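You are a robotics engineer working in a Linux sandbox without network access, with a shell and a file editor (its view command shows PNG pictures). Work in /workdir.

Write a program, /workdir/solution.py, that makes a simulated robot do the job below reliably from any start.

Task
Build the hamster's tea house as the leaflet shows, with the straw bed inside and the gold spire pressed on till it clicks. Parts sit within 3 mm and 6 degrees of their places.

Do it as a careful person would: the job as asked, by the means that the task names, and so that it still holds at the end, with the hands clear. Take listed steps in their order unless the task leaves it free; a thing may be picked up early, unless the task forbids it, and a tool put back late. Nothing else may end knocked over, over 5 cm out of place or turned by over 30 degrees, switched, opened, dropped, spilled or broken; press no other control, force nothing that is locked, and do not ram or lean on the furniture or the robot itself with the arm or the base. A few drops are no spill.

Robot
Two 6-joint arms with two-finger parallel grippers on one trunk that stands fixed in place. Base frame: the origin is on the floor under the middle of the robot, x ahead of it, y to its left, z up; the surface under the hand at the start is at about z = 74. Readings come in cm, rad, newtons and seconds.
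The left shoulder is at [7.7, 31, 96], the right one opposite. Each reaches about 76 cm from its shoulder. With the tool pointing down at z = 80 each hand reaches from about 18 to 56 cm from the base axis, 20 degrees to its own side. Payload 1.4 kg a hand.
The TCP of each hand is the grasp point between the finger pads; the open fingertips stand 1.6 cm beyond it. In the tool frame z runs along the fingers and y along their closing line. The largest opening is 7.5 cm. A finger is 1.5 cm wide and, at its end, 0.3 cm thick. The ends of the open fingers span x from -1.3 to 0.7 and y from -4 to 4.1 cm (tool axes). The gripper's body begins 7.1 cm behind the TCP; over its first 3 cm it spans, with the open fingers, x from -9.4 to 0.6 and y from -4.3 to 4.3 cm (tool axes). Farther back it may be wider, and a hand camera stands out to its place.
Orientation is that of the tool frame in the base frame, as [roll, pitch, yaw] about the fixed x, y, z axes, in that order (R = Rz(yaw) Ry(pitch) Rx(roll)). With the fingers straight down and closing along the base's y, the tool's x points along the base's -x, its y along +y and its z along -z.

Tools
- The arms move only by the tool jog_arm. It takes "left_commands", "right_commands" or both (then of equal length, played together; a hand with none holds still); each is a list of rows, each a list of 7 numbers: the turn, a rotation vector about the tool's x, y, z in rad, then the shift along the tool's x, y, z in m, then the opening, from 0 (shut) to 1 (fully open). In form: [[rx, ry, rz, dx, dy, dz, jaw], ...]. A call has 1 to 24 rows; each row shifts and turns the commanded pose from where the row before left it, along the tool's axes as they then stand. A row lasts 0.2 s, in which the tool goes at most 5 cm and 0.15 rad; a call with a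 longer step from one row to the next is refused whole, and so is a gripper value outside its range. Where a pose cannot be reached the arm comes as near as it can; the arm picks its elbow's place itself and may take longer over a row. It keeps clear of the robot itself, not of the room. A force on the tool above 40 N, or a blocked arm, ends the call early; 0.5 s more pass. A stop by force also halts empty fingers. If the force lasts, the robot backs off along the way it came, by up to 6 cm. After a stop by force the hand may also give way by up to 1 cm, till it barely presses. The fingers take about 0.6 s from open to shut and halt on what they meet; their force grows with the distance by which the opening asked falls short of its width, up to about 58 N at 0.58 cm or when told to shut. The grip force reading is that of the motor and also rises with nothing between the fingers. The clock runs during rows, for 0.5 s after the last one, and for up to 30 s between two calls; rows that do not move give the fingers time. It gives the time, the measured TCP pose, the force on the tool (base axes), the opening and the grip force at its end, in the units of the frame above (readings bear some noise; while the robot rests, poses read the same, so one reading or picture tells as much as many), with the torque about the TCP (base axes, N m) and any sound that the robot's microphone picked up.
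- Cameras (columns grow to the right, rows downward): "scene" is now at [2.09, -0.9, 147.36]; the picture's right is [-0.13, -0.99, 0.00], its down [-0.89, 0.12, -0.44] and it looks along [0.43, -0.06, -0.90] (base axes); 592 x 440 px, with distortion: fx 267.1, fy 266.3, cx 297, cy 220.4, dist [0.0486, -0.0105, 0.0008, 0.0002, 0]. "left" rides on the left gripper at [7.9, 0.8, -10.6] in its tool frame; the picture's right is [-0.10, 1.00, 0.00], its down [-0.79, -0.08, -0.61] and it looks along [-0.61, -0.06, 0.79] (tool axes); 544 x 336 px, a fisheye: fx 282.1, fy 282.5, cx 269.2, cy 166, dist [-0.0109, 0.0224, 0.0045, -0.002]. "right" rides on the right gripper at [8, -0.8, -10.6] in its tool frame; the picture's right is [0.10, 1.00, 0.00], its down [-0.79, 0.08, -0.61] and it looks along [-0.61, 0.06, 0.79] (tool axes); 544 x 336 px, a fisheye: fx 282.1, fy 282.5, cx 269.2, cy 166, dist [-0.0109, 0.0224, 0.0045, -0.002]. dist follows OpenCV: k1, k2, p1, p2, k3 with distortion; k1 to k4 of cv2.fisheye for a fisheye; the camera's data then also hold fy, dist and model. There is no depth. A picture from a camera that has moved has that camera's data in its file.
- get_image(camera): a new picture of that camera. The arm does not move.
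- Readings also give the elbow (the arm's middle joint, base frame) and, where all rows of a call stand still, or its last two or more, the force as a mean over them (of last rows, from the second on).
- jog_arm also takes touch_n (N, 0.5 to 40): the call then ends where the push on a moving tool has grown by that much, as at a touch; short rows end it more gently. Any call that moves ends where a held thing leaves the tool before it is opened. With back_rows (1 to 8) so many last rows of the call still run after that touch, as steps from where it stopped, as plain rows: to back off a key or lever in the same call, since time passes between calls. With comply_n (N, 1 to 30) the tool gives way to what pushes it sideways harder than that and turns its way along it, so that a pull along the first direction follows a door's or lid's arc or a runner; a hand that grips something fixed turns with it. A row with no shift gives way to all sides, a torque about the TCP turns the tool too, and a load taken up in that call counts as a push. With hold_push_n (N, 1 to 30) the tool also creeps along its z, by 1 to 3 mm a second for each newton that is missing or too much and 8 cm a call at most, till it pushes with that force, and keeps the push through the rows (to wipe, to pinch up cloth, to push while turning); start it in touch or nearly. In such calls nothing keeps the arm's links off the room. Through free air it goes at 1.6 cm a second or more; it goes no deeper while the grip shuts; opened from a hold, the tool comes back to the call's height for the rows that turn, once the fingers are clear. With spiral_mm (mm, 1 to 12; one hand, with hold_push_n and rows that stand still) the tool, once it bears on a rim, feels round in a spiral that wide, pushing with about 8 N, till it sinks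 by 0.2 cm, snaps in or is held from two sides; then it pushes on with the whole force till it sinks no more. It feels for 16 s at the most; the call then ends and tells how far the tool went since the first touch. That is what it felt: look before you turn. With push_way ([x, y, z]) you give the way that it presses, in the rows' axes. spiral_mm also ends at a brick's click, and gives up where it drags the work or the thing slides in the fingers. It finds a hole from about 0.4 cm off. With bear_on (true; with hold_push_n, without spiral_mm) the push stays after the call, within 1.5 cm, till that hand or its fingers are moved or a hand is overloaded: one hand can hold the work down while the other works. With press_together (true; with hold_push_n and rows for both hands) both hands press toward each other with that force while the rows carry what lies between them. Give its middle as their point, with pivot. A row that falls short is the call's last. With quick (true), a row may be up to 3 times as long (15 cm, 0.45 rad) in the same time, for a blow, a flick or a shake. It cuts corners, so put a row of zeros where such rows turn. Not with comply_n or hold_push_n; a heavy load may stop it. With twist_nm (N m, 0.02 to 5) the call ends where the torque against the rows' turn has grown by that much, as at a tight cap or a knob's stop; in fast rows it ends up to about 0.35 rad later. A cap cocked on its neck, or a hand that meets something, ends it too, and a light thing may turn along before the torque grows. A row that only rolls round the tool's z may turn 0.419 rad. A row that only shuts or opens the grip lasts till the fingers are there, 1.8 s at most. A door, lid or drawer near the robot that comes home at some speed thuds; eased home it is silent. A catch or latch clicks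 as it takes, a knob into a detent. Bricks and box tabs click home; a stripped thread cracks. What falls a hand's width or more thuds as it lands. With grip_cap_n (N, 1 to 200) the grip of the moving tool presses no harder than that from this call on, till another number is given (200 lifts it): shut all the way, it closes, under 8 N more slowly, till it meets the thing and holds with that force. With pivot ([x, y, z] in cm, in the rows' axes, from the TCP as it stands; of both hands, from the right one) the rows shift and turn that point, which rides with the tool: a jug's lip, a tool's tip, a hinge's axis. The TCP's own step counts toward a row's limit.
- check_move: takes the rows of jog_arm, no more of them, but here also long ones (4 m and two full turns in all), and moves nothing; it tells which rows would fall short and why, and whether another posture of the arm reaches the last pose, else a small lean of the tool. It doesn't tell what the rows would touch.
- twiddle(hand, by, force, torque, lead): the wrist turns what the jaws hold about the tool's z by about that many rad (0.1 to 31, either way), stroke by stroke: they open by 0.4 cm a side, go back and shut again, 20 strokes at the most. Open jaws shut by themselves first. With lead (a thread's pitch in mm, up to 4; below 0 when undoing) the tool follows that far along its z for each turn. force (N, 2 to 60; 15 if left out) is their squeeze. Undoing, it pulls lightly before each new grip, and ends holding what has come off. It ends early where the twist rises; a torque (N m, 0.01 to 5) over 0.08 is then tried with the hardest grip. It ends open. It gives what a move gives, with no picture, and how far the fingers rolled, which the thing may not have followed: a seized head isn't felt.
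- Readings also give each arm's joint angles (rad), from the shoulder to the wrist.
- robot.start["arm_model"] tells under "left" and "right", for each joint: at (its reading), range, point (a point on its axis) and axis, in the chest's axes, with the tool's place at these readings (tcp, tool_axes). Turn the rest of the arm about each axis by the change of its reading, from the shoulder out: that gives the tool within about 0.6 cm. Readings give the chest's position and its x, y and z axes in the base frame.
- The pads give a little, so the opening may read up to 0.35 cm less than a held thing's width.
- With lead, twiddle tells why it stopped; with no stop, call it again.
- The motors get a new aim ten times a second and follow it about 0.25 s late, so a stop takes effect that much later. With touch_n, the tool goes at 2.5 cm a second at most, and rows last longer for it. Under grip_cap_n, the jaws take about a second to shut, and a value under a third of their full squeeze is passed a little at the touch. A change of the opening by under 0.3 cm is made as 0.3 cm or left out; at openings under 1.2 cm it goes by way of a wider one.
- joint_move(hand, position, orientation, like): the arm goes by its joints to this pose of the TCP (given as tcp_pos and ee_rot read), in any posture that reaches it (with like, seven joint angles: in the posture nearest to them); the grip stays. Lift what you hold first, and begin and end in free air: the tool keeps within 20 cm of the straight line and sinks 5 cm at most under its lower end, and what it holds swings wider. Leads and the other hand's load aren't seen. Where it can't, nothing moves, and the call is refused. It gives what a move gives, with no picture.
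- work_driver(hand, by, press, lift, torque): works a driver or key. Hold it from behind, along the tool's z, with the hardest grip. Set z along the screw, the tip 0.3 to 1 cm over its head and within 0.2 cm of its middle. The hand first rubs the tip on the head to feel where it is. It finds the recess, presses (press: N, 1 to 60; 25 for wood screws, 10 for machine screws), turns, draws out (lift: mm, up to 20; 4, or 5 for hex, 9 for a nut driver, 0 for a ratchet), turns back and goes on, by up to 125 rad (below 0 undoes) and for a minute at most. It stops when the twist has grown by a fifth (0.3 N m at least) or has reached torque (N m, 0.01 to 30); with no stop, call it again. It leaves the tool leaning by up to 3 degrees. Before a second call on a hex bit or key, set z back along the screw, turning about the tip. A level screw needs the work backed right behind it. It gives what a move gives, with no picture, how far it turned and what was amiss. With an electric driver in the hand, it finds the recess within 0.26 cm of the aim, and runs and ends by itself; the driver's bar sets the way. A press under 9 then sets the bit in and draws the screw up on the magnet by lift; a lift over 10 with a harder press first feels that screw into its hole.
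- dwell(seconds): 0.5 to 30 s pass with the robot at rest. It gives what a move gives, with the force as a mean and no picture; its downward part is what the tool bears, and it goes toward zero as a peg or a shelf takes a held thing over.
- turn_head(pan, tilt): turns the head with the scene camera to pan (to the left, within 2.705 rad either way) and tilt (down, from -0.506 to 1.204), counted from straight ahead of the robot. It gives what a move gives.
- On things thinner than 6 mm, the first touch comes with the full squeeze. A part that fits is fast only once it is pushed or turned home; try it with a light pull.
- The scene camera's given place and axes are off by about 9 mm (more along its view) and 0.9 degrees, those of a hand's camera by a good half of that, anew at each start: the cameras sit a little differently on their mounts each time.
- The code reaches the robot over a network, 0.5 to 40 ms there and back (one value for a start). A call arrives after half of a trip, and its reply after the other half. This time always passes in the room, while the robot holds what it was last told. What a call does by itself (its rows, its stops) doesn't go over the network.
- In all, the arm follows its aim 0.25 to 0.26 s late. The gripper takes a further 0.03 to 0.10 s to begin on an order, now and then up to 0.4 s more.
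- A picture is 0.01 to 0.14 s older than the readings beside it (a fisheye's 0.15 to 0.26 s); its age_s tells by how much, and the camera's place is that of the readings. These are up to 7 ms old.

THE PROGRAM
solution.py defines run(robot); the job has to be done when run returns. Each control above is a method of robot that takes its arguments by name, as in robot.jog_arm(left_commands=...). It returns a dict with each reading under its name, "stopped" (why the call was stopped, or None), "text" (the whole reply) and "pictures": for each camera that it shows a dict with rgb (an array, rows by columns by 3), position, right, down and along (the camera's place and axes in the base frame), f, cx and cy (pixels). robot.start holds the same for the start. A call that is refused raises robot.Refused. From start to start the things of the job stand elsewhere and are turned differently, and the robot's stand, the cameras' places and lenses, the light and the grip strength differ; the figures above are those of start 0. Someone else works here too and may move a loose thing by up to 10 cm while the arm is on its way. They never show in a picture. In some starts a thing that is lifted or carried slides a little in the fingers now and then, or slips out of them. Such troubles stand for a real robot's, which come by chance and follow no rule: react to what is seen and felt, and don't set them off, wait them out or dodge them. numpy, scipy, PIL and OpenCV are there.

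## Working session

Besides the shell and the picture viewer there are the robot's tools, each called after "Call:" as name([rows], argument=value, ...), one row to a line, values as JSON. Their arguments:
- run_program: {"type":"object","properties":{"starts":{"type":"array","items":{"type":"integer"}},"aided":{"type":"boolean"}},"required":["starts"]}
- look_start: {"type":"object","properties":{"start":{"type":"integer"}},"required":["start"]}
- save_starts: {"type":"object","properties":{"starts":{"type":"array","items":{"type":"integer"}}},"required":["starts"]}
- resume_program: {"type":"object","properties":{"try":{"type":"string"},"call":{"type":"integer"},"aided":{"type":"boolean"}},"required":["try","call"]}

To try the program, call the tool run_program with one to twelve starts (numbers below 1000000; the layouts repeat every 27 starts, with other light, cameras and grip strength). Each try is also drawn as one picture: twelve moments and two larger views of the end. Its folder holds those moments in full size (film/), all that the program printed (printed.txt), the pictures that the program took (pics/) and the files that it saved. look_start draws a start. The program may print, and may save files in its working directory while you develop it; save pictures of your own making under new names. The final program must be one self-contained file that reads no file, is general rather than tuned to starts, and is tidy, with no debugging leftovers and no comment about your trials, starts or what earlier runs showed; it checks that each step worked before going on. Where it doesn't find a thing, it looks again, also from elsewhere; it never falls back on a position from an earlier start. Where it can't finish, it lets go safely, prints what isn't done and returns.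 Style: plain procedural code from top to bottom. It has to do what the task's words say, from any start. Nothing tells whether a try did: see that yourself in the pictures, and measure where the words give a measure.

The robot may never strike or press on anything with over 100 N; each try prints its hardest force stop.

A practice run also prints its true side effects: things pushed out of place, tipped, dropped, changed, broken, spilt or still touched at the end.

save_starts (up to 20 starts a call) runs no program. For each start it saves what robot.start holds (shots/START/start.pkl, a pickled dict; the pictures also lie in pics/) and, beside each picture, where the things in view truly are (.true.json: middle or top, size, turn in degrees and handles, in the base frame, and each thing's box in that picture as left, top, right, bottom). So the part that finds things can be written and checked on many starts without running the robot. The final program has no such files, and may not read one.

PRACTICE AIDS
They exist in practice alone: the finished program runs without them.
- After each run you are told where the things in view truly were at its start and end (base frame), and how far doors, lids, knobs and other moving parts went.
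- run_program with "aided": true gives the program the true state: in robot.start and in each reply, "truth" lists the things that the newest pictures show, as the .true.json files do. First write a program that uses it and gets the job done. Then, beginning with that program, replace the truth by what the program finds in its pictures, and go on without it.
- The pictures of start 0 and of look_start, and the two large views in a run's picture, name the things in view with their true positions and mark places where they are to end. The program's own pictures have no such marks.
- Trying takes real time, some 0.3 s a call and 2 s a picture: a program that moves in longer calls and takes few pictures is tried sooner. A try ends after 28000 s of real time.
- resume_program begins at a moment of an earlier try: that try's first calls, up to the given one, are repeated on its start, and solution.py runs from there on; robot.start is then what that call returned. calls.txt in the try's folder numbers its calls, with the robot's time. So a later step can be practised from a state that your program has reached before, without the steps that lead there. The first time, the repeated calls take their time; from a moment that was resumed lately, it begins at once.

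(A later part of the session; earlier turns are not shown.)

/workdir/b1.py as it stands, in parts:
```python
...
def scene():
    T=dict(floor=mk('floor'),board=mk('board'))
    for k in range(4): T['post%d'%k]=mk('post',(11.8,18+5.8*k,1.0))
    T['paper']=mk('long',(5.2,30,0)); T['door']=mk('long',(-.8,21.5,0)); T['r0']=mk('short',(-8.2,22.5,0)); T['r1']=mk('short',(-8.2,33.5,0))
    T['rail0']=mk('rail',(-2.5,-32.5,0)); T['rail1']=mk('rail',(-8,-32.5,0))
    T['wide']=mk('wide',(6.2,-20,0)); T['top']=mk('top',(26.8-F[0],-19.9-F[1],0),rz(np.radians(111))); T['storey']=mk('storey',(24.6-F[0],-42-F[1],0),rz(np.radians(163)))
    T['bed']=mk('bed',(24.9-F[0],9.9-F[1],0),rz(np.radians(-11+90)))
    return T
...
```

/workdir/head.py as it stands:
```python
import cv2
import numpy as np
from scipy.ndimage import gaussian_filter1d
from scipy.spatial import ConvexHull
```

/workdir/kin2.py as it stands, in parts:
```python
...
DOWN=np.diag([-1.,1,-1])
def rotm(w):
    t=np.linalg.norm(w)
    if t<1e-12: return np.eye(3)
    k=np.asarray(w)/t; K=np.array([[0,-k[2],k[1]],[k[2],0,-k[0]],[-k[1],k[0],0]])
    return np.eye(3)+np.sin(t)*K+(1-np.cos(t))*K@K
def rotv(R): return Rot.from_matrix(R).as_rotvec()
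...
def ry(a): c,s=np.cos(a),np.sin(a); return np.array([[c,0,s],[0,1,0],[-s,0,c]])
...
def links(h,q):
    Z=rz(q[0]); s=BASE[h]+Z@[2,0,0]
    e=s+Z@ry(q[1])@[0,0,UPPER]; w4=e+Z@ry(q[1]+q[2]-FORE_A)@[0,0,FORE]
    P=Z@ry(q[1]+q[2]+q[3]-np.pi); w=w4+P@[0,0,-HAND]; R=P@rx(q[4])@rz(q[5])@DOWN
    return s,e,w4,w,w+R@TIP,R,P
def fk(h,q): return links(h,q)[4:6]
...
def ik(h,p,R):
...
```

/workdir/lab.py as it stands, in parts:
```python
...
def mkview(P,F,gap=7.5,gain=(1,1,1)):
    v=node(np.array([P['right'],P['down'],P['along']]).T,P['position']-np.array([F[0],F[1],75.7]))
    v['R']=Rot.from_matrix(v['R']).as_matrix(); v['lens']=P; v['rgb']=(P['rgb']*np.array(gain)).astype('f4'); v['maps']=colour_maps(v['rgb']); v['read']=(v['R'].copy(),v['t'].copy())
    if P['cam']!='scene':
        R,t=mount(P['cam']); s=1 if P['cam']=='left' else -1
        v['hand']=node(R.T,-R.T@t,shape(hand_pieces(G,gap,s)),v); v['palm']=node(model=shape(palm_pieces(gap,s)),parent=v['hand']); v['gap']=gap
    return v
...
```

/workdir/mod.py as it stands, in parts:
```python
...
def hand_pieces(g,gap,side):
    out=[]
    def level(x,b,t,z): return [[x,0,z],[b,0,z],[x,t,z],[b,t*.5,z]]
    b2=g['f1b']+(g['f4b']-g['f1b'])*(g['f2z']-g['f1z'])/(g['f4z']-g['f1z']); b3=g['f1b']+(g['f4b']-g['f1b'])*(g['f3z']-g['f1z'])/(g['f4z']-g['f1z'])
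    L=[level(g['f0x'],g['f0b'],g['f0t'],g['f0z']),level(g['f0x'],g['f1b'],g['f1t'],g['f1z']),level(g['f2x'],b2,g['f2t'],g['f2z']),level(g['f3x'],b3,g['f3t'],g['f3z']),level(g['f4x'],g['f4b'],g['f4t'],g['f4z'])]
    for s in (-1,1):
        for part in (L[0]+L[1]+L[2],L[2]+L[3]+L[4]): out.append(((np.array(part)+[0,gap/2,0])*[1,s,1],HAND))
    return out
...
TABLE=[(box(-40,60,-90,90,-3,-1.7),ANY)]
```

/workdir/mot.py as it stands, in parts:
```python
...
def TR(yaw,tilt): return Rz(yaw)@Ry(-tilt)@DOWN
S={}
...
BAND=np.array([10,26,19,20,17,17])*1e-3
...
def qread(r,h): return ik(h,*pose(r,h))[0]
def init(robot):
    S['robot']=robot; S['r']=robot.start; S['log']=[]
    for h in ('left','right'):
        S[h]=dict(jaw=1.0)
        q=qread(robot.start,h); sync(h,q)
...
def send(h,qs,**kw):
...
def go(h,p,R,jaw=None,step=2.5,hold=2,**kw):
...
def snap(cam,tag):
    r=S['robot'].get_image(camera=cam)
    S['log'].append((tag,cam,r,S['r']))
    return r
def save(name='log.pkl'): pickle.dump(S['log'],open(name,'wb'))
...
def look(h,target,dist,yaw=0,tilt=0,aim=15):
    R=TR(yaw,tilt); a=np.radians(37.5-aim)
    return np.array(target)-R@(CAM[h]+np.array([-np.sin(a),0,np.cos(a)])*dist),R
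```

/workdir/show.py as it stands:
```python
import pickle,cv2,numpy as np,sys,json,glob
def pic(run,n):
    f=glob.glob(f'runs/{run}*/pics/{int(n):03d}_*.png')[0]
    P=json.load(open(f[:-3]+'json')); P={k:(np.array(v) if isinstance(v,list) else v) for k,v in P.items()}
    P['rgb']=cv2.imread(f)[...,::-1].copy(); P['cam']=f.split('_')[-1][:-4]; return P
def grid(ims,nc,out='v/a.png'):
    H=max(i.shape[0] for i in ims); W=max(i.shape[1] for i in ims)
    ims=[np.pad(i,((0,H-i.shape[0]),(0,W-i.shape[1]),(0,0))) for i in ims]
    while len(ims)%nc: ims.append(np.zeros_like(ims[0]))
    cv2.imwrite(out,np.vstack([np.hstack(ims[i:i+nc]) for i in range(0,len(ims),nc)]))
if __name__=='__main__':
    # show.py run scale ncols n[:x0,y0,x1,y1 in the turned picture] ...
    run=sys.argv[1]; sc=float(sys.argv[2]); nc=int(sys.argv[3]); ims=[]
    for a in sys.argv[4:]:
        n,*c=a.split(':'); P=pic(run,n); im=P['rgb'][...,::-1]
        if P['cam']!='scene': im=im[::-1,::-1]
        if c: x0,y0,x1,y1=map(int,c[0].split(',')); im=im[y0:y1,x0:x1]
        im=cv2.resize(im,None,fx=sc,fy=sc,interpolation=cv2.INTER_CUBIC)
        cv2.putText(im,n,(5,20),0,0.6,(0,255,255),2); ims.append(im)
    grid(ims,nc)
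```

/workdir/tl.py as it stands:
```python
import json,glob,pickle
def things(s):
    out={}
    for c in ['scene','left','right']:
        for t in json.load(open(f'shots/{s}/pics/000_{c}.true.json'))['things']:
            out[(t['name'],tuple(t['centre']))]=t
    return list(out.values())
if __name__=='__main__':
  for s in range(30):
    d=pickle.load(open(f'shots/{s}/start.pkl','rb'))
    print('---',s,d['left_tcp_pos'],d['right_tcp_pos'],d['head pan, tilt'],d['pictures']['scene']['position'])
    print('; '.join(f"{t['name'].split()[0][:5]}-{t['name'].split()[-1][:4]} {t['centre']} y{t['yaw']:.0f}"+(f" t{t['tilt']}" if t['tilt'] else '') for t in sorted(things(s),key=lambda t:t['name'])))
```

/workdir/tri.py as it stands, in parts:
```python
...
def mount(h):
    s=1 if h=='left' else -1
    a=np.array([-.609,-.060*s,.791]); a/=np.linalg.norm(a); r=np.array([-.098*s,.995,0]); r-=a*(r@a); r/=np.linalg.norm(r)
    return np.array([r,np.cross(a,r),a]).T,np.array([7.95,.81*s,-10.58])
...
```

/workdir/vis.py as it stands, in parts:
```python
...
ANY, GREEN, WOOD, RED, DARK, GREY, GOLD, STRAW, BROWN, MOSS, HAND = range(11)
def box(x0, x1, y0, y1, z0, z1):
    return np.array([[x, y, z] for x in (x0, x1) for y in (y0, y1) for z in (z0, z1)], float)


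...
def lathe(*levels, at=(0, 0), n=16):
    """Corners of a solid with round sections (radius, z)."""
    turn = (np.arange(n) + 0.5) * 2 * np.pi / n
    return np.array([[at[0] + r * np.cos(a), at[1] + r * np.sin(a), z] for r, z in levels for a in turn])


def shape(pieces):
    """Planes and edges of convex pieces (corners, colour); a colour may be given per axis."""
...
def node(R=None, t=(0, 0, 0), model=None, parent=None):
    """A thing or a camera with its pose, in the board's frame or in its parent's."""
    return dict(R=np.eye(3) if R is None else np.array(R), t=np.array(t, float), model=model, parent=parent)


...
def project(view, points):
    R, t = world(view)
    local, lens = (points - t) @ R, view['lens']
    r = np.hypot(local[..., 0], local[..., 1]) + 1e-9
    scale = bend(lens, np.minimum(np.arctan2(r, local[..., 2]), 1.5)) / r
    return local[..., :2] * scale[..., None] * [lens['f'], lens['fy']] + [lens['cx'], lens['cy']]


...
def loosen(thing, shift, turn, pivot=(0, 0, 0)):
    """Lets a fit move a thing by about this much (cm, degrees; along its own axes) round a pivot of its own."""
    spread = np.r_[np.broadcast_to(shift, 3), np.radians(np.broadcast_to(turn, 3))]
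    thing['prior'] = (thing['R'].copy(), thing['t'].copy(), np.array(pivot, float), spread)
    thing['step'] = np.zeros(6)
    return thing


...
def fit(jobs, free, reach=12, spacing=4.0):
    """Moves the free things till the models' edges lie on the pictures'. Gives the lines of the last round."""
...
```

```bash
cd /workdir && cat > e5.py <<'EOF'
def run(robot):
    init(robot)
    F=[t['centre'] for t in robot.start['truth'] if 'floor' in t['name']][0]
    for h,yaw in (('right',20),('left',-20)):
        o='left' if h=='right' else 'right'; s=1 if h=='left' else -1
        go(o,[28,-35*s,99],DOWN)
        p,R=look(h,[F[0],F[1],77],20,yaw,25,aim=10); go(h,[p[0],p[1],97],R); go(h,p,R); snap(h,'b')
        q=qread(S['r'],h)
        for sg in (1,-1,1,-1):
            send(h,[q+sg*(BAND+.006)]*2); snap(h,'b')
        send(h,[q]*2); snap(h,'b')
        go(h,[p[0],p[1],99],R)
    go('right',[28,-35,99],DOWN)
    go('left',[36,12,95],TR(0,0),jaw=.3)
    p,R=look('right',[36,12,104],30,75,70,aim=20); go('right',p,R); snap('right','h')
    go('left',[36,12,95],TR(90,0)); snap('right','h')
    go('left',[36,12,95],TR(-90,0),jaw=1); snap('right','h')
    save()
EOF
cat kin2.py mot.py e5.py > solution.py; python3 - <<'EOF'
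import json
from tl import things
for s in range(27):
    print(s,[t['centre'][:2] for t in things(s) if 'floor' in t['name']],end='; ')
EOF
```

```text
0 [[37.3, -4.0]]; 1 []; 2 [[52.3, 6.0]]; 3 [[47.3, 1.0]]; 4 [[42.3, 11.0]]; 5 [[42.3, 6.0]]; 6 [[37.3, -9.0]]; 7 [[47.3, 6.0]]; 8 [[42.3, -4.0]]; 9 [[47.3, -9.0]]; 10 [[42.3, 6.0]]; 11 [[47.3, -4.0]]; 12 [[42.3, -9.0]]; 13 [[47.3, 6.0]]; 14 []; 15 [[47.3, -4.0]]; 16 []; 17 []; 18 [[42.3, -4.0]]; 19 []; 20 []; 21 []; 22 [[42.3, -4.0]]; 23 []; 24 [[37.3, -9.0]]; 25 [[42.3, 11.0]]; 26 [[52.3, 6.0]]; 
```

Call:
run_program(starts=[0,1,3], aided=true)

```text
start 0: the program ran to its end; ended at 56 s after 41 calls; force stops 0; side effects: none; picture: runs/009_start0/film.png
truly, at the start (base frame, cm): straw bed block middle [24.9, 9.9, 76.3], turned -11.0 degrees; grooved corner post middle [49.1, 14.0, 80.3], turned -90.0 degrees; grooved corner post middle [49.1, 19.8, 80.3], turned -90.0 degrees; grooved corner post middle [49.1, 25.6, 80.3], turned -90.0 degrees; grooved corner post middle [49.1, 31.4, 80.3], turned -90.0 degrees; paper-paned wall middle [42.5, 26.0, 79.2], turned -90.0 degrees; round-window wall middle [29.1, 18.5, 79.2], turned -90.0 degrees; round-window wall middle [29.1, 29.5, 79.2], turned -90.0 degrees; doorway wall middle [36.5, 17.5, 79.2], turned -90.0 degrees; wide lower roof middle [43.5, -24.0, 77.1], turned -90.0 degrees; red upper storey middle [24.6, -42.0, 77.5], turned 163.0 degrees; pointed top roof middle [26.8, -19.9, 78.2], turned 111.0 degrees; veranda railing middle [34.8, -36.5, 77.5], turned -90.0 degrees; veranda railing middle [29.3, -36.5, 77.5], turned -90.0 degrees; gold roof spire middle [51.9, -37.3, 76.4], turned -98.0 degrees; tea house floor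 middle [37.3, -4.0, 76.4], turned -90.0 degrees
truly, at the end (base frame, cm): straw bed block middle [24.9, 9.9, 76.3], turned -11.0 degrees; grooved corner post middle [49.1, 14.0, 80.3], turned -90.0 degrees; grooved corner post middle [49.1, 19.8, 80.3], turned -90.0 degrees; grooved corner post middle [49.1, 25.6, 80.3], turned -90.0 degrees; grooved corner post middle [49.1, 31.4, 80.3], turned -90.0 degrees; paper-paned wall middle [42.5, 26.0, 79.2], turned -90.0 degrees; round-window wall middle [29.1, 18.5, 79.2], turned -90.0 degrees; round-window wall middle [29.1, 29.5, 79.2], turned -90.0 degrees; doorway wall middle [36.5, 17.5, 79.2], turned -90.0 degrees; wide lower roof middle [43.5, -24.0, 77.1], turned -90.0 degrees; red upper storey middle [24.6, -42.0, 77.5], turned 163.0 degrees; pointed top roof middle [26.8, -19.9, 78.2], turned 111.0 degrees; veranda railing middle [34.8, -36.5, 77.5], turned -90.0 degrees; veranda railing middle [29.3, -36.5, 77.5], turned -90.0 degrees; gold roof spire middle [51.9, -37.3, 76.4], turned -98.0 degrees; tea house floor middle [37.3, -4.0, 76.4], turned -90.0 degrees

start 1: the program crashed; ended at 1 s after 2 calls; force stops 0; side effects: none; picture: runs/009_start1/film.png
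truly, at the start (base frame, cm): straw bed block middle [28.7, 34.6, 76.3], turned 100.0 degrees; grooved corner post middle [54.1, 19.0, 80.3], turned -90.0 degrees; grooved corner post middle [54.1, 24.8, 80.3], turned -90.0 degrees; grooved corner post middle [54.1, 30.6, 80.3], turned -90.0 degrees; grooved corner post middle [54.1, 36.4, 80.3], turned -90.0 degrees; paper-paned wall middle [47.5, 31.0, 79.2], turned -90.0 degrees; round-window wall middle [34.1, 23.5, 79.2], turned -90.0 degrees; round-window wall middle [34.1, 34.5, 79.2], turned -90.0 degrees; doorway wall middle [41.5, 22.5, 79.2], turned -90.0 degrees; wide lower roof middle [48.5, -19.0, 77.1], turned -90.0 degrees; red upper storey middle [47.3, -39.2, 77.1], turned 33.0 degrees; pointed top roof middle [32.3, -15.8, 78.2], turned -175.0 degrees; veranda railing middle [39.8, -31.5, 77.5], turned -90.0 degrees; veranda railing middle [34.3, -31.5, 77.5], turned -90.0 degrees; gold roof spire middle [29.8, -29.6, 76.4], turned 2.0 degrees
truly, at the end (base frame, cm): straw bed block middle [28.7, 34.6, 76.3], turned 100.0 degrees; grooved corner post middle [54.1, 19.0, 80.3], turned -90.0 degrees; grooved corner post middle [54.1, 24.8, 80.3], turned -90.0 degrees; grooved corner post middle [54.1, 30.6, 80.3], turned -90.0 degrees; grooved corner post middle [54.1, 36.4, 80.3], turned -90.0 degrees; paper-paned wall middle [47.5, 31.0, 79.2], turned -90.0 degrees; round-window wall middle [34.1, 23.5, 79.2], turned -90.0 degrees; round-window wall middle [34.1, 34.5, 79.2], turned -90.0 degrees; doorway wall middle [41.5, 22.5, 79.2], turned -90.0 degrees; wide lower roof middle [48.5, -19.0, 77.1], turned -90.0 degrees; red upper storey middle [47.3, -39.2, 77.1], turned 33.0 degrees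; pointed top roof middle [32.3, -15.8, 78.2], turned -175.0 degrees; veranda railing middle [39.8, -31.5, 77.5], turned -90.0 degrees; veranda railing middle [34.3, -31.5, 77.5], turned -90.0 degrees; gold roof spire middle [29.8, -29.6, 76.4], turned 2.0 degrees
Traceback (most recent call last):
  File "solution.py", line 98, in run
    F=[t['centre'] for t in robot.start['truth'] if 'floor' in t['name']][0]
      ~~~~~~~~~~~~~~~~~~~~~~~~~~~~~~~~~~~~~~~~~~~~~~~~~~~~~~~~~~~~~~~~~~~^^^
IndexError: list index out of range

start 3: the program ran to its end; ended at 53 s after 41 calls; force stops 0; side effects: none; picture: runs/009_start3/film.png
truly, at the start (base frame, cm): straw bed block middle [31.1, 2.4, 75.8], turned -162.0 degrees; grooved corner post middle [59.1, 19.0, 80.3], turned -90.0 degrees; grooved corner post middle [59.1, 24.8, 80.3], turned -90.0 degrees; grooved corner post middle [59.1, 30.6, 80.3], turned -90.0 degrees; grooved corner post middle [59.1, 36.4, 80.3], turned -90.0 degrees; paper-paned wall middle [52.5, 31.0, 79.2], turned -90.0 degrees; round-window wall middle [39.1, 23.5, 79.2], turned -90.0 degrees; round-window wall middle [39.1, 34.5, 79.2], turned -90.0 degrees; doorway wall middle [46.5, 22.5, 79.2], turned -90.0 degrees; wide lower roof middle [53.5, -19.0, 77.1], turned -90.0 degrees; red upper storey middle [42.5, -40.0, 76.9], turned -72.0 degrees; pointed top roof middle [35.2, -17.4, 78.2], turned -180.0 degrees; veranda railing middle [44.8, -31.5, 77.5], turned -90.0 degrees; veranda railing middle [39.3, -31.5, 77.5], turned -90.0 degrees; gold roof spire middle [49.8, -31.5, 76.4], turned -72.0 degrees; tea house floor middle [47.3, 1.0, 76.4], turned -90.0 degrees
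truly, at the end (base frame, cm): straw bed block middle [31.1, 2.4, 75.8], turned -162.0 degrees; grooved corner post middle [59.1, 19.0, 80.3], turned -90.0 degrees; grooved corner post middle [59.1, 24.8, 80.3], turned -90.0 degrees; grooved corner post middle [59.1, 30.6, 80.3], turned -90.0 degrees; grooved corner post middle [59.1, 36.4, 80.3], turned -90.0 degrees; paper-paned wall middle [52.5, 31.0, 79.2], turned -90.0 degrees; round-window wall middle [39.1, 23.5, 79.2], turned -90.0 degrees; round-window wall middle [39.1, 34.5, 79.2], turned -90.0 degrees; doorway wall middle [46.5, 22.5, 79.2], turned -90.0 degrees; wide lower roof middle [53.5, -19.0, 77.1], turned -90.0 degrees; red upper storey middle [42.5, -40.0, 76.9], turned -72.0 degrees; pointed top roof middle [35.2, -17.4, 78.2], turned -180.0 degrees; veranda railing middle [44.8, -31.5, 77.5], turned -90.0 degrees; veranda railing middle [39.3, -31.5, 77.5], turned -90.0 degrees; gold roof spire middle [49.8, -31.5, 76.4], turned -72.0 degrees; tea house floor middle [47.3, 1.0, 76.4], turned -90.0 degrees
```

```bash
cd /workdir; ls -la --time-style=full-iso runs/009*/log.txt runs/01*/log.txt; cat runs/009*/log.txt | cut -c1-170
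```

```text
-rw-r--r-- 1 agent agent 1629 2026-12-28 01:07:58.572011344 +0000 runs/009_start0/log.txt
-rw-r--r-- 1 agent agent    0 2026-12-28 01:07:23.508009865 +0000 runs/009_start1/log.txt
-rw-r--r-- 1 agent agent 1785 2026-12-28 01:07:56.328011249 +0000 runs/009_start3/log.txt
left go [28. 35. 99.] spare 3.55 err [-0.33 -0.22  0.07] dq [-3. -5.  4. 11. -4.  4.] F [-1.1, 0.5, -2.5] gap 7.5 t 3.4
right go [33.1 -4.7 97. ] spare 13.08 err [-0.11  0.16 -0.35] dq [ 7. 15. -6.  6. -5. -5.] F [1.5, -0.4, 1.9] gap 7.5 t 5.7
right go [33.1 -4.7 82.9] spare 18.41 err [-0.33 -0.05 -0.46] dq [  7.  15.  -5.  11.  -6. -10.] F [-0.9, 0.2, 1.6] gap 7.5 t 7.8
right go [33.1 -4.7 99. ] spare 11.50 err [-0.15 -0.12  0.22] dq [ -4. -10.   4.   2.  11.   7.] F [-1.3, -0.2, -3.8] gap 7.5 t 15.4
right go [ 28. -35.  99.] spare 3.55 err [-0.17 -0.28 -0.25] dq [-6. 15. -1.  8. -8.  7.] F [-3.9, 1.5, -3.2] gap 7.5 t 18.9
left go [33.1 -3.3 97. ] spare 8.17 err [-0.05 -0.32 -0.38] dq [ -4.   5.   8. -16.  -1.  11.] F [-3.6, 6.0, -2.7] gap 7.5 t 23.1
left go [33.1 -3.3 82.9] spare 14.36 err [-0.1  -0.06 -0.38] dq [-3. 10.  0. -6.  1. -5.] F [-0.7, -0.7, 2.5] gap 7.5 t 25.2
left go [33.1 -3.3 99. ] spare 6.99 err [-0.02  0.16 -0.38] dq [ 2.  8.  1.  6. -0.  4.] F [-3.4, 4.7, -2.4] gap 7.5 t 32.8
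right go [ 28. -35.  99.] spare 3.55 err [0.08 0.14 0.12] dq [-2. -7.  0. -3. 11. -3.] F [4.4, -1.6, 3.3] gap 7.5 t 33.9
left go [36. 12. 95.] spare 4.59 err [-0.17  0.35 -0.26] dq [ 7.  4.  7.  5. -2. -7.] F [-6.1, 3.2, -1.6] gap 2.21 t 36.2
right go [ 30.7  -4.5 109.2] spare 15.25 err [ 0.2   0.04 -0.69] dq [-2. 20. -2.  9.  3. 11.] F [1.1, -0.3, 2.3] gap 7.5 t 41.5
left go [36. 12. 95.] spare 1.19 err [ 0.15 -0.13 -0.07] dq [-0.  3. -1. -8. -2. -2.] F [5.6, -0.9, 2.3] gap 2.21 t 46.4
left go [36. 12. 95.] spare 5.08 err [ 0.15 -0.18 -0.21] dq [ -2.   3.   4. -12.   0.  -8.] F [5.0, -3.2, 1.0] gap 7.5 t 55.9
left go [28. 35. 99.] spare 3.55 err [-0.14  0.    0.19] dq [ 2. -8. -1.  6. -2. -5.] F [-0.6, 1.4, -2.5] gap 7.5 t 3.5
right go [43.1  0.3 97. ] spare 4.53 err [-0.11  0.02 -0.12] dq [ 2. -2.  8. -5.  2. 10.] F [-5.3, -6.4, -3.2] gap 7.5 t 6.0
right go [43.1  0.3 82.9] spare 10.15 err [-0.24 -0.18 -0.5 ] dq [-0.  5. 10. -5.  1. -3.] F [0.4, 0.2, 2.4] gap 7.5 t 8.1
right go [43.1  0.3 99. ] spare 3.45 err [ 0.25 -0.41 -0.08] dq [-8. -0.  3. -0. -4.  9.] F [-5.8, -5.5, -3.4] gap 7.5 t 16.1
right go [ 28. -35.  99.] spare 3.55 err [-0.42 -0.23 -0.1 ] dq [-8. -2.  9.  7. -6.  6.] F [2.5, 0.2, 2.1] gap 7.5 t 20.2
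left go [43.1  1.7 97. ] spare 5.65 err [ 0.08 -0.35 -0.16] dq [ -5.   5.   0. -12.   2.   2.] F [-6.1, 5.3, -3.0] gap 7.5 t 24.2
left go [43.1  1.7 82.9] spare 11.41 err [-0.33  0.03 -0.67] dq [-4. 11.  8. -5.  1.  4.] F [-0.4, -1.7, 2.6] gap 7.5 t 26.3
left go [43.1  1.7 99. ] spare 4.54 err [-0.05 -0.16 -0.09] dq [-1.  4. -3. -0. -9. -9.] F [-4.5, 4.1, -3.0] gap 7.5 t 34.4
right go [ 28. -35.  99.] spare 3.55 err [ 0.17  0.12 -0.33] dq [ 3. 16. -1. -3.  4. -5.] F [-4.6, 0.1, -3.1] gap 7.5 t 35.6
left go [36. 12. 95.] spare 4.59 err [-0.22  0.3  -0.27] dq [ 7.  2. 11.  3. -4. -2.] F [5.5, -2.6, 2.0] gap 2.23 t 38.1
right go [ 30.7  -4.5 109.2] spare 15.25 err [ 0.19  0.13 -0.62] dq [ 1. 19.  0.  1.  0.  7.] F [-0.3, -0.1, 2.9] gap 7.5 t 43.5
left go [36. 12. 95.] spare 1.19 err [ 0.   -0.04 -0.09] dq [ 0.  1.  2. -3. -2.  2.] F [5.7, -1.2, 1.3] gap 2.23 t 48.5
STOP None ['left hand out of reach, approached as far as the arm can: row 14 (row 14: joint 6 at its end (1 is at the shoulder); short by 0.4 cm and 0.14 rad)']
left go [36. 12. 95.] spare 5.08 err [-4.14 -2.17 -0.2 ] dq [ 100. -262.  343.  -79.   -3. 2973.] F [3.0, -0.7, 0.6] gap 7.5 t 51.9ls: cannot access 'runs/01*/log.txt': No such file or directory
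```

```bash
cd /workdir && cat > an6.py <<'EOF'
from lab import *
import pickle
exec(open('b1.py').read().split("def scene")[1].split("T=scene()")[0].join(['def scene','']))
def pose(r,h): return np.array(r[h+'_tcp_pos'],float), Rot.from_euler('xyz',r[h+'_ee_rot']).as_matrix()
for run,F in (('009_start0',(37.3,-4)),('009_start3',(47.3,1))):
  T=scene(); [T.pop(k) for k in('top','storey','bed')]; table=node(model=shape(TABLE))
  log=pickle.load(open(f'runs/{run}/log.pkl','rb')); ref={}
  for tag,cam,g,r in log:
    if tag!='b': continue
    P=g['pictures'][cam]; P['cam']=cam; P={k:(np.array(v) if isinstance(v,list) else v) for k,v in P.items()}; v=mkview(P,F)
    loosen(v['hand'],.4,.7,mount(cam)[1]); L=fit([(v,[v['hand'],v['palm']],[v['hand']])],[v['hand']],12)
    if cam in ref: v['R']=ref[cam][0]@v['R']; v['t']=v['t']+ref[cam][1]
    elif run[-1]=='0' and cam=='left': v['R']=rotm(np.radians([4.4,2.7,.6]))@v['R']
    loosen(v,.8,2.5,(0,0,13)); th=list(T.values())+[table,v['hand'],v['palm']]
    L=fit([(v,th,list(T.values()))],[v],24 if cam in ref else 40)
    dR,dt=v['R']@v['read'][0].T,v['t']-v['read'][1]; ref.setdefault(cam,(dR,dt))
    Rm,tm=mount(cam); tip=-Rm.T@tm
    e=(v['R']@tip+v['t'])-(v['read'][0]@tip+v['read'][1]); q=ik(cam,*pose(r,cam))[0]
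    print(cam,L['met'][L['clear']].mean().round(2),'tip err',e.round(2),'rot',np.degrees(rotv(dR)).round(2),'q',(q*1e3).round(0),v['hand']['step'].round(2))
EOF
python3 an6.py; ls runs/009_start0/pics | grep right | tail -6; python3 show.py 009_start0 1.2 3 $(ls runs/009_start0/pics | grep right.png | tail -3 | cut -c1-3)
```

```text
right 0.88 tip err [-0.8  -0.67  0.31] rot [-0.66  0.22 -0.26] q [ 793.  265. 2075.  424. -186. -411.] [-0.54  0.53  1.98 -0.03 -0.66  0.76]
right 0.85 tip err [-0.31 -0.68  0.44] rot [-0.25 -0.41 -0.91] q [ 802.  279. 2078.  443. -173. -400.] [-0.59  0.45  1.96 -0.08 -0.52  0.55]
right 0.87 tip err [-1.11 -0.66  0.02] rot [-0.85  0.74  0.24] q [ 787.  258. 2060.  421. -195. -425.] [-0.61  0.32  1.94 -0.37 -0.57  0.44]
right 0.87 tip err [-0.23 -0.59  0.53] rot [-0.08 -0.57 -0.97] q [ 805.  281. 2084.  440. -175. -404.] [-0.6   0.47  1.96 -0.06 -0.49  0.59]
right 0.89 tip err [-1.13 -0.72 -0.09] rot [-1.06  1.01  0.34] q [ 786.  258. 2054.  418. -197. -426.] [-0.63  0.4   1.91 -0.26 -0.49  0.57]
right 0.9 tip err [-0.58 -0.75  0.28] rot [-0.44 -0.   -0.61] q [ 793.  260. 2053.  420. -195. -423.] [-0.66  0.38  1.84 -0.25 -0.4   0.52]
left 0.92 tip err [ 0.31  1.76 -0.44] rot [ 5.38 -0.18  1.54] q [-930.  471. 1777.  525.  233.  528.] [-1.15 -0.4   1.    0.76 -0.54 -0.92]
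left 0.92 tip err [ 0.39  1.38 -0.24] rot [ 4.77 -0.67  1.04] q [-917.  484. 1778.  542.  235.  537.] [-1.18 -0.33  0.99  0.86 -0.5  -0.8 ]
left 0.93 tip err [ 0.42  2.21 -0.89] rot [ 6.   -0.04  2.22] q [-939.  475. 1771.  510.  222.  515.] [-1.18 -0.35  0.96  0.79 -0.48 -0.8 ]
left 0.92 tip err [ 0.46  1.37 -0.26] rot [ 4.72 -0.53  0.9 ] q [-920.  482. 1784.  541.  240.  538.] [-1.18 -0.32  0.98  0.9  -0.47 -0.82]
left 0.93 tip err [ 0.32  2.24 -1.02] rot [6.06 0.19 2.35] q [-934.  471. 1765.  514.  220.  512.] [-1.14 -0.4   0.98  0.75 -0.57 -0.92]
left 0.93 tip err [ 0.39  1.64 -0.56] rot [ 5.14 -0.34  1.46] q [-929.  474. 1765.  515.  221.  515.] [-1.13 -0.42  0.98  0.7  -0.57 -0.91]
right 0.9 tip err [ 1.01 -0.39 -0.96] rot [-2.13  1.24  3.49] q [ 707.  622. 1546.  572. -147. -330.] [ 1.83 -0.55 -1.85  0.56 -0.74 -0.12]
right 0.86 tip err [ 1.32 -0.6  -0.9 ] rot [-1.93  0.97  2.87] q [ 716.  630. 1555.  585. -137. -316.] [ 1.9  -0.41 -1.82  0.76 -0.96  0.09]
right 0.92 tip err [ 0.81 -0.34 -1.26] rot [-2.25  1.6   3.9 ] q [ 694.  621. 1541.  565. -151. -342.] [ 1.87 -0.59 -1.82  0.5  -0.95 -0.18]
right 0.88 tip err [ 1.28 -0.55 -0.88] rot [-1.96  0.97  2.86] q [ 719.  631. 1554.  584. -139. -316.] [ 1.72 -0.59 -1.95  0.42 -0.48 -0.1 ]
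right 0.93 tip err [ 0.83 -0.33 -1.22] rot [-2.21  1.72  3.78] q [ 695.  625. 1538.  564. -154. -344.] [ 1.91 -0.58 -1.78  0.46 -1.07 -0.11]
right 0.92 tip err [ 1.21 -0.55 -1.04] rot [-2.15  1.14  3.1 ] q [ 700.  627. 1540.  555. -153. -340.] [ 1.89 -0.57 -1.81  0.5  -0.96 -0.11]
left 0.92 tip err [-0.4   0.29  0.19] rot [1.09 0.69 0.77] q [-677.  580. 1622.  536.  136.  299.] [ 0.01  0.64  1.52 -0.45 -0.32 -0.15]
left 0.91 tip err [-0.22  0.03  0.34] rot [0.65 0.28 0.46] q [-670.  599. 1624.  550.  142.  307.] [ 0.01  0.7   1.49 -0.31 -0.27 -0.11]
left 0.91 tip err [-0.44  0.69 -0.3 ] rot [1.63 1.2  1.38] q [-688.  577. 1620.  523.  129.  290.] [-0.02  0.72  1.53 -0.38 -0.24  0.03]
left 0.91 tip err [-0.16  0.    0.38] rot [0.52 0.16 0.48] q [-668.  599. 1623.  552.  143.  306.] [ 0.02  0.7   1.51 -0.31 -0.31 -0.11]
left 0.92 tip err [-0.22  0.52 -0.  ] rot [1.22 0.72 1.2 ] q [-683.  581. 1616.  524.  121.  288.] [ 0.03  0.63  1.56 -0.43 -0.38 -0.18]
left 0.92 tip err [-0.33  0.2   0.14] rot [0.93 0.6  0.71] q [-678.  582. 1619.  520.  127.  290.] [ 0.02  0.66  1.55 -0.41 -0.33 -0.14]
043_right.json
043_right.png
045_right.json
045_right.png
049_right.json
049_right.png
```

View /workdir/v/a.png

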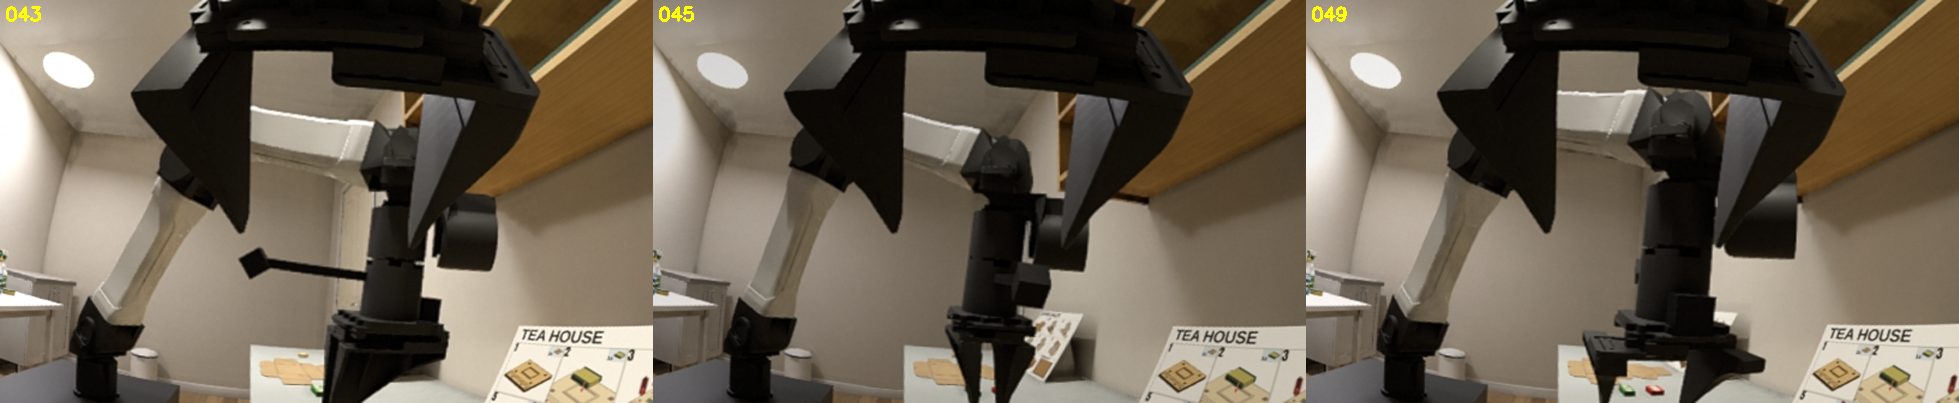

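```bash
cd /workdir && cat runs/009_start0/pics/043_right.json; python3 - <<'EOF'
import pickle
log=pickle.load(open('/workdir/runs/009_start0/log.pkl','rb'))
g=log[0][2]; print({k:v for k,v in g.items() if k not in('pictures','truth')}); print({k:v for k,v in g['pictures']['right'].items() if k!='rgb'})
EOF
cat > e6.py <<'EOF'
def run(robot):
    init(robot)
    F=[t['centre'] for t in robot.start['truth'] if 'floor' in t['name']][0]
    for h,yaw in (('right',20),('left',-20)):
        o='left' if h=='right' else 'right'; s=1 if h=='left' else -1
        go(o,[28,-35*s,99],DOWN)
        p,R=look(h,[F[0],F[1],77],20,yaw,25,aim=10); go(h,[p[0],p[1],97],R); go(h,p,R,hold=8); snap(h,'b')
        q=qread(S['r'],h)
        for sg in (1,-1,1,-1):
            send(h,[q+sg*(BAND+.012)]*9); snap(h,'b')
            send(h,[qread(S['r'],h)]*6); snap(h,'b')
        go(h,[p[0],p[1],99],R)
    save()
EOF
cat kin2.py mot.py e6.py > solution.py
```

```text
{"position": [28.48, -17.03, 104.78], "right": [-0.9723, 0.2186, -0.0818], "down": [-0.1397, -0.2642, 0.9543], "along": [0.1871, 0.9394, 0.2874], "f": 282.1, "cx": 269.2, "cy": 166.0, "fy": 282.5, "dist": [-0.0109, 0.0224, 0.0045, -0.002], "model": "fisheye", "age_s": 0.238}{'stopped': None, 'text': 'taken', 'taken': ''}
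{'position': array([22.16, -9.33, 88.9 ]), 'right': array([-0.4202,  0.9061, -0.0492]), 'down': array([0.412 , 0.2388, 0.8793]), 'along': array([ 0.8085,  0.3492, -0.4736]), 'f': 282.1, 'cx': 269.2, 'cy': 166.0, 'fy': 282.5, 'dist': array([-0.0109,  0.0224,  0.0045, -0.002 ]), 'model': 'fisheye', 'age_s': 0.218}
```

Call:
run_program(starts=[0], aided=true)

```text
start 0: the program ran to its end; ended at 58 s after 44 calls; force stops 0; side effects: none; picture: runs/010_start0/film.png
truly, at the start (base frame, cm): straw bed block middle [24.9, 9.9, 76.3], turned -11.0 degrees; grooved corner post middle [49.1, 14.0, 80.3], turned -90.0 degrees; grooved corner post middle [49.1, 19.8, 80.3], turned -90.0 degrees; grooved corner post middle [49.1, 25.6, 80.3], turned -90.0 degrees; grooved corner post middle [49.1, 31.4, 80.3], turned -90.0 degrees; paper-paned wall middle [42.5, 26.0, 79.2], turned -90.0 degrees; round-window wall middle [29.1, 18.5, 79.2], turned -90.0 degrees; round-window wall middle [29.1, 29.5, 79.2], turned -90.0 degrees; doorway wall middle [36.5, 17.5, 79.2], turned -90.0 degrees; wide lower roof middle [43.5, -24.0, 77.1], turned -90.0 degrees; red upper storey middle [24.6, -42.0, 77.5], turned 163.0 degrees; pointed top roof middle [26.8, -19.9, 78.2], turned 111.0 degrees; veranda railing middle [34.8, -36.5, 77.5], turned -90.0 degrees; veranda railing middle [29.3, -36.5, 77.5], turned -90.0 degrees; gold roof spire middle [51.9, -37.3, 76.4], turned -98.0 degrees; tea house floor middle [37.3, -4.0, 76.4], turned -90.0 degrees
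truly, at the end (base frame, cm): straw bed block middle [24.9, 9.9, 76.3], turned -11.0 degrees; grooved corner post middle [49.1, 14.0, 80.3], turned -90.0 degrees; grooved corner post middle [49.1, 19.8, 80.3], turned -90.0 degrees; grooved corner post middle [49.1, 25.6, 80.3], turned -90.0 degrees; grooved corner post middle [49.1, 31.4, 80.3], turned -90.0 degrees; paper-paned wall middle [42.5, 26.0, 79.2], turned -90.0 degrees; round-window wall middle [29.1, 18.5, 79.2], turned -90.0 degrees; round-window wall middle [29.1, 29.5, 79.2], turned -90.0 degrees; doorway wall middle [36.5, 17.5, 79.2], turned -90.0 degrees; wide lower roof middle [43.5, -24.0, 77.1], turned -90.0 degrees; red upper storey middle [24.6, -42.0, 77.5], turned 163.0 degrees; pointed top roof middle [26.8, -19.9, 78.2], turned 111.0 degrees; veranda railing middle [34.8, -36.5, 77.5], turned -90.0 degrees; veranda railing middle [29.3, -36.5, 77.5], turned -90.0 degrees; gold roof spire middle [51.9, -37.3, 76.4], turned -98.0 degrees; tea house floor middle [37.3, -4.0, 76.4], turned -90.0 degrees
```

```bash
cd /workdir && sed -i "s/(('009_start0',(37.3,-4)),('009_start3',(47.3,1)))/(('010_start0',(37.3,-4)),)/; s/,v\['hand'\]\['step'\].round(2))/,'true',((ik(cam,v['R']@tip+v['t']+[F[0],F[1],75.7],v['R']@Rm.T)[0]-q)*1e3).round(0))/" an6.py && python3 an6.py
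```

```text
right 0.88 tip err [-0.73 -0.58  0.33] rot [-0.41  0.05 -0.28] q [ 793.  262. 2082.  416. -184. -413.] true [  5. -32.  25.  13.  -8.  -8.]
right 0.86 tip err [-0.48 -0.75  0.39] rot [-0.47 -0.11 -0.72] q [ 808.  281. 2091.  442. -165. -397.] true [ -2. -32.  24.  14. -11. -10.]
right 0.86 tip err [-0.57 -0.74  0.35] rot [-0.48 -0.   -0.57] q [ 808.  282. 2089.  444. -169. -401.] true [ -1. -33.  26.  12.  -8.  -6.]
right 0.91 tip err [-0.88 -0.53  0.22] rot [-0.5   0.17 -0.02] q [ 780.  248. 2060.  403. -203. -434.] true [  7. -32.  30.   9.  -6.  -5.]
right 0.91 tip err [-0.8  -0.59  0.26] rot [-0.43  0.08 -0.23] q [ 781.  250. 2060.  403. -201. -433.] true [  6. -34.  29.   9.  -8.  -6.]
right 0.85 tip err [-0.49 -0.73  0.38] rot [-0.5  -0.12 -0.72] q [ 817.  286. 2099.  441. -169. -406.] true [ -2. -33.  25.  12. -11.  -7.]
right 0.84 tip err [-0.55 -0.74  0.35] rot [-0.51 -0.01 -0.57] q [ 816.  286. 2097.  442. -170. -406.] true [ -1. -33.  27.  10.  -9.  -7.]
right 0.91 tip err [-0.88 -0.54  0.19] rot [-0.5   0.22 -0.01] q [ 776.  244. 2064.  397. -199. -426.] true [  8. -31.  29.  10.  -7.  -7.]
right 0.89 tip err [-0.77 -0.6   0.21] rot [-0.46  0.09 -0.21] q [ 779.  245. 2065.  398. -200. -428.] true [  5. -32.  28.   9.  -6.  -6.]
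left 0.93 tip err [ 0.4   1.64 -0.43] rot [ 5.12 -0.37  1.56] q [-929.  466. 1790.  515.  230.  523.] true [  5.  28. -34.  74.  65.   3.]
left 0.91 tip err [ 0.39  1.6  -0.28] rot [ 5.11 -0.47  1.24] q [-913.  485. 1802.  540.  240.  539.] true [  3.  28. -35.  72.  65.   1.]
left 0.91 tip err [ 0.36  1.63 -0.35] rot [ 5.19 -0.39  1.35] q [-914.  485. 1799.  543.  240.  538.] true [  4.  29. -32.  71.  66.   2.]
left 0.92 tip err [ 0.51  1.86 -0.76] rot [ 5.26 -0.25  1.98] q [-945.  452. 1772.  499.  214.  505.] true [ 10.  30. -27.  68.  63.   2.]
left 0.93 tip err [ 0.49  1.77 -0.67] rot [ 5.15 -0.31  1.79] q [-943.  453. 1774.  498.  213.  505.] true [  7.  30. -29.  70.  64.   1.]
left 0.92 tip err [ 0.36  1.59 -0.27] rot [ 5.12 -0.46  1.21] q [-911.  491. 1796.  548.  243.  541.] true [  3.  27. -33.  71.  66.   2.]
left 0.9 tip err [ 0.38  1.63 -0.34] rot [ 5.21 -0.4   1.33] q [-911.  490. 1796.  548.  242.  541.] true [  4.  29. -34.  73.  66.   3.]
left 0.94 tip err [ 0.51  1.87 -0.76] rot [ 5.27 -0.25  1.98] q [-948.  456. 1774.  495.  220.  502.] true [ 10.  31. -27.  68.  64.   2.]
left 0.94 tip err [ 0.5   1.78 -0.65] rot [ 5.13 -0.33  1.76] q [-947.  457. 1775.  495.  219.  504.] true [  9.  29. -28.  68.  63.   0.]
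```

```bash
cd /workdir
cat > an7.py <<'EOF'
from lab import *
import pickle
def pose(r,h): return np.array(r[h+'_tcp_pos'],float), Rot.from_euler('xyz',r[h+'_ee_rot']).as_matrix()
log=pickle.load(open('runs/009_start0/log.pkl','rb')); ims=[]
for tag,cam,g,r in log[-3:]:
    P=g['pictures'][cam]; P['cam']=cam; v=mkview(P,(0,0))
    p,R=fk('right',ik('right',*pose(r,'right'))[0]+np.array([3,-32,27,11,-8,-7])*1e-3); Rm,tm=mount('right'); v['R']=R@Rm; v['t']=p+R@tm
    q=ik('left',*pose(r,'left'))[0]+np.array([7,29,-31,70,64,2])*1e-3; p,R=fk('left',q); s,e,w4,w,_,_,Pf=links('left',q)
    gap=r['left_finger_gap']
    body=[(box(-9.0,0.6,-4.6,4.6,-8.6,-6.0),HAND),(lathe((3,-8.6),(3,-21),at=(-4.4,0),n=12),HAND),(box(-9.2,-7,-1.5,1.5,-11,-8.6),HAND),(box(-1.5,8,0,1,-11.5,-10.5),HAND),
      (box(-1.1,1.1,-1.1,1.1,-2.2,0)@mount('left')[0].T+mount('left')[1],HAND)]
    H=node(R,p,shape(hand_pieces(G,gap,1)+body)); M=node(Pf,w,shape([(lathe((3,4),(3,9),n=12)@ry(np.pi/2).T,HAND)]))
    loosen(H,1,1); 
    im=cv2.resize(np.clip(255*(P['rgb'][...,::-1]/255.)**.6,0,255).astype('u1'),None,fx=3.5,fy=3.5,interpolation=cv2.INTER_CUBIC)
    for th in (H,M):
        m=th['model']; X=m['points']@th['R'].T+th['t']; px=(project(v,X)+.5)*3.5
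        for a,b in m['edges']: cv2.line(im,tuple(px[a].astype(int).tolist()),tuple(px[b].astype(int).tolist()),(0,255,255),1)
    ims.append(im[::-1,::-1][420:,int(3.5*185):int(3.5*435)] if not ims else im[::-1,::-1][420:,int(3.5*210):int(3.5*400)])
cv2.imwrite('v/a.png',np.hstack(ims))
EOF
python3 an7.py
```

```text
(no output)
```

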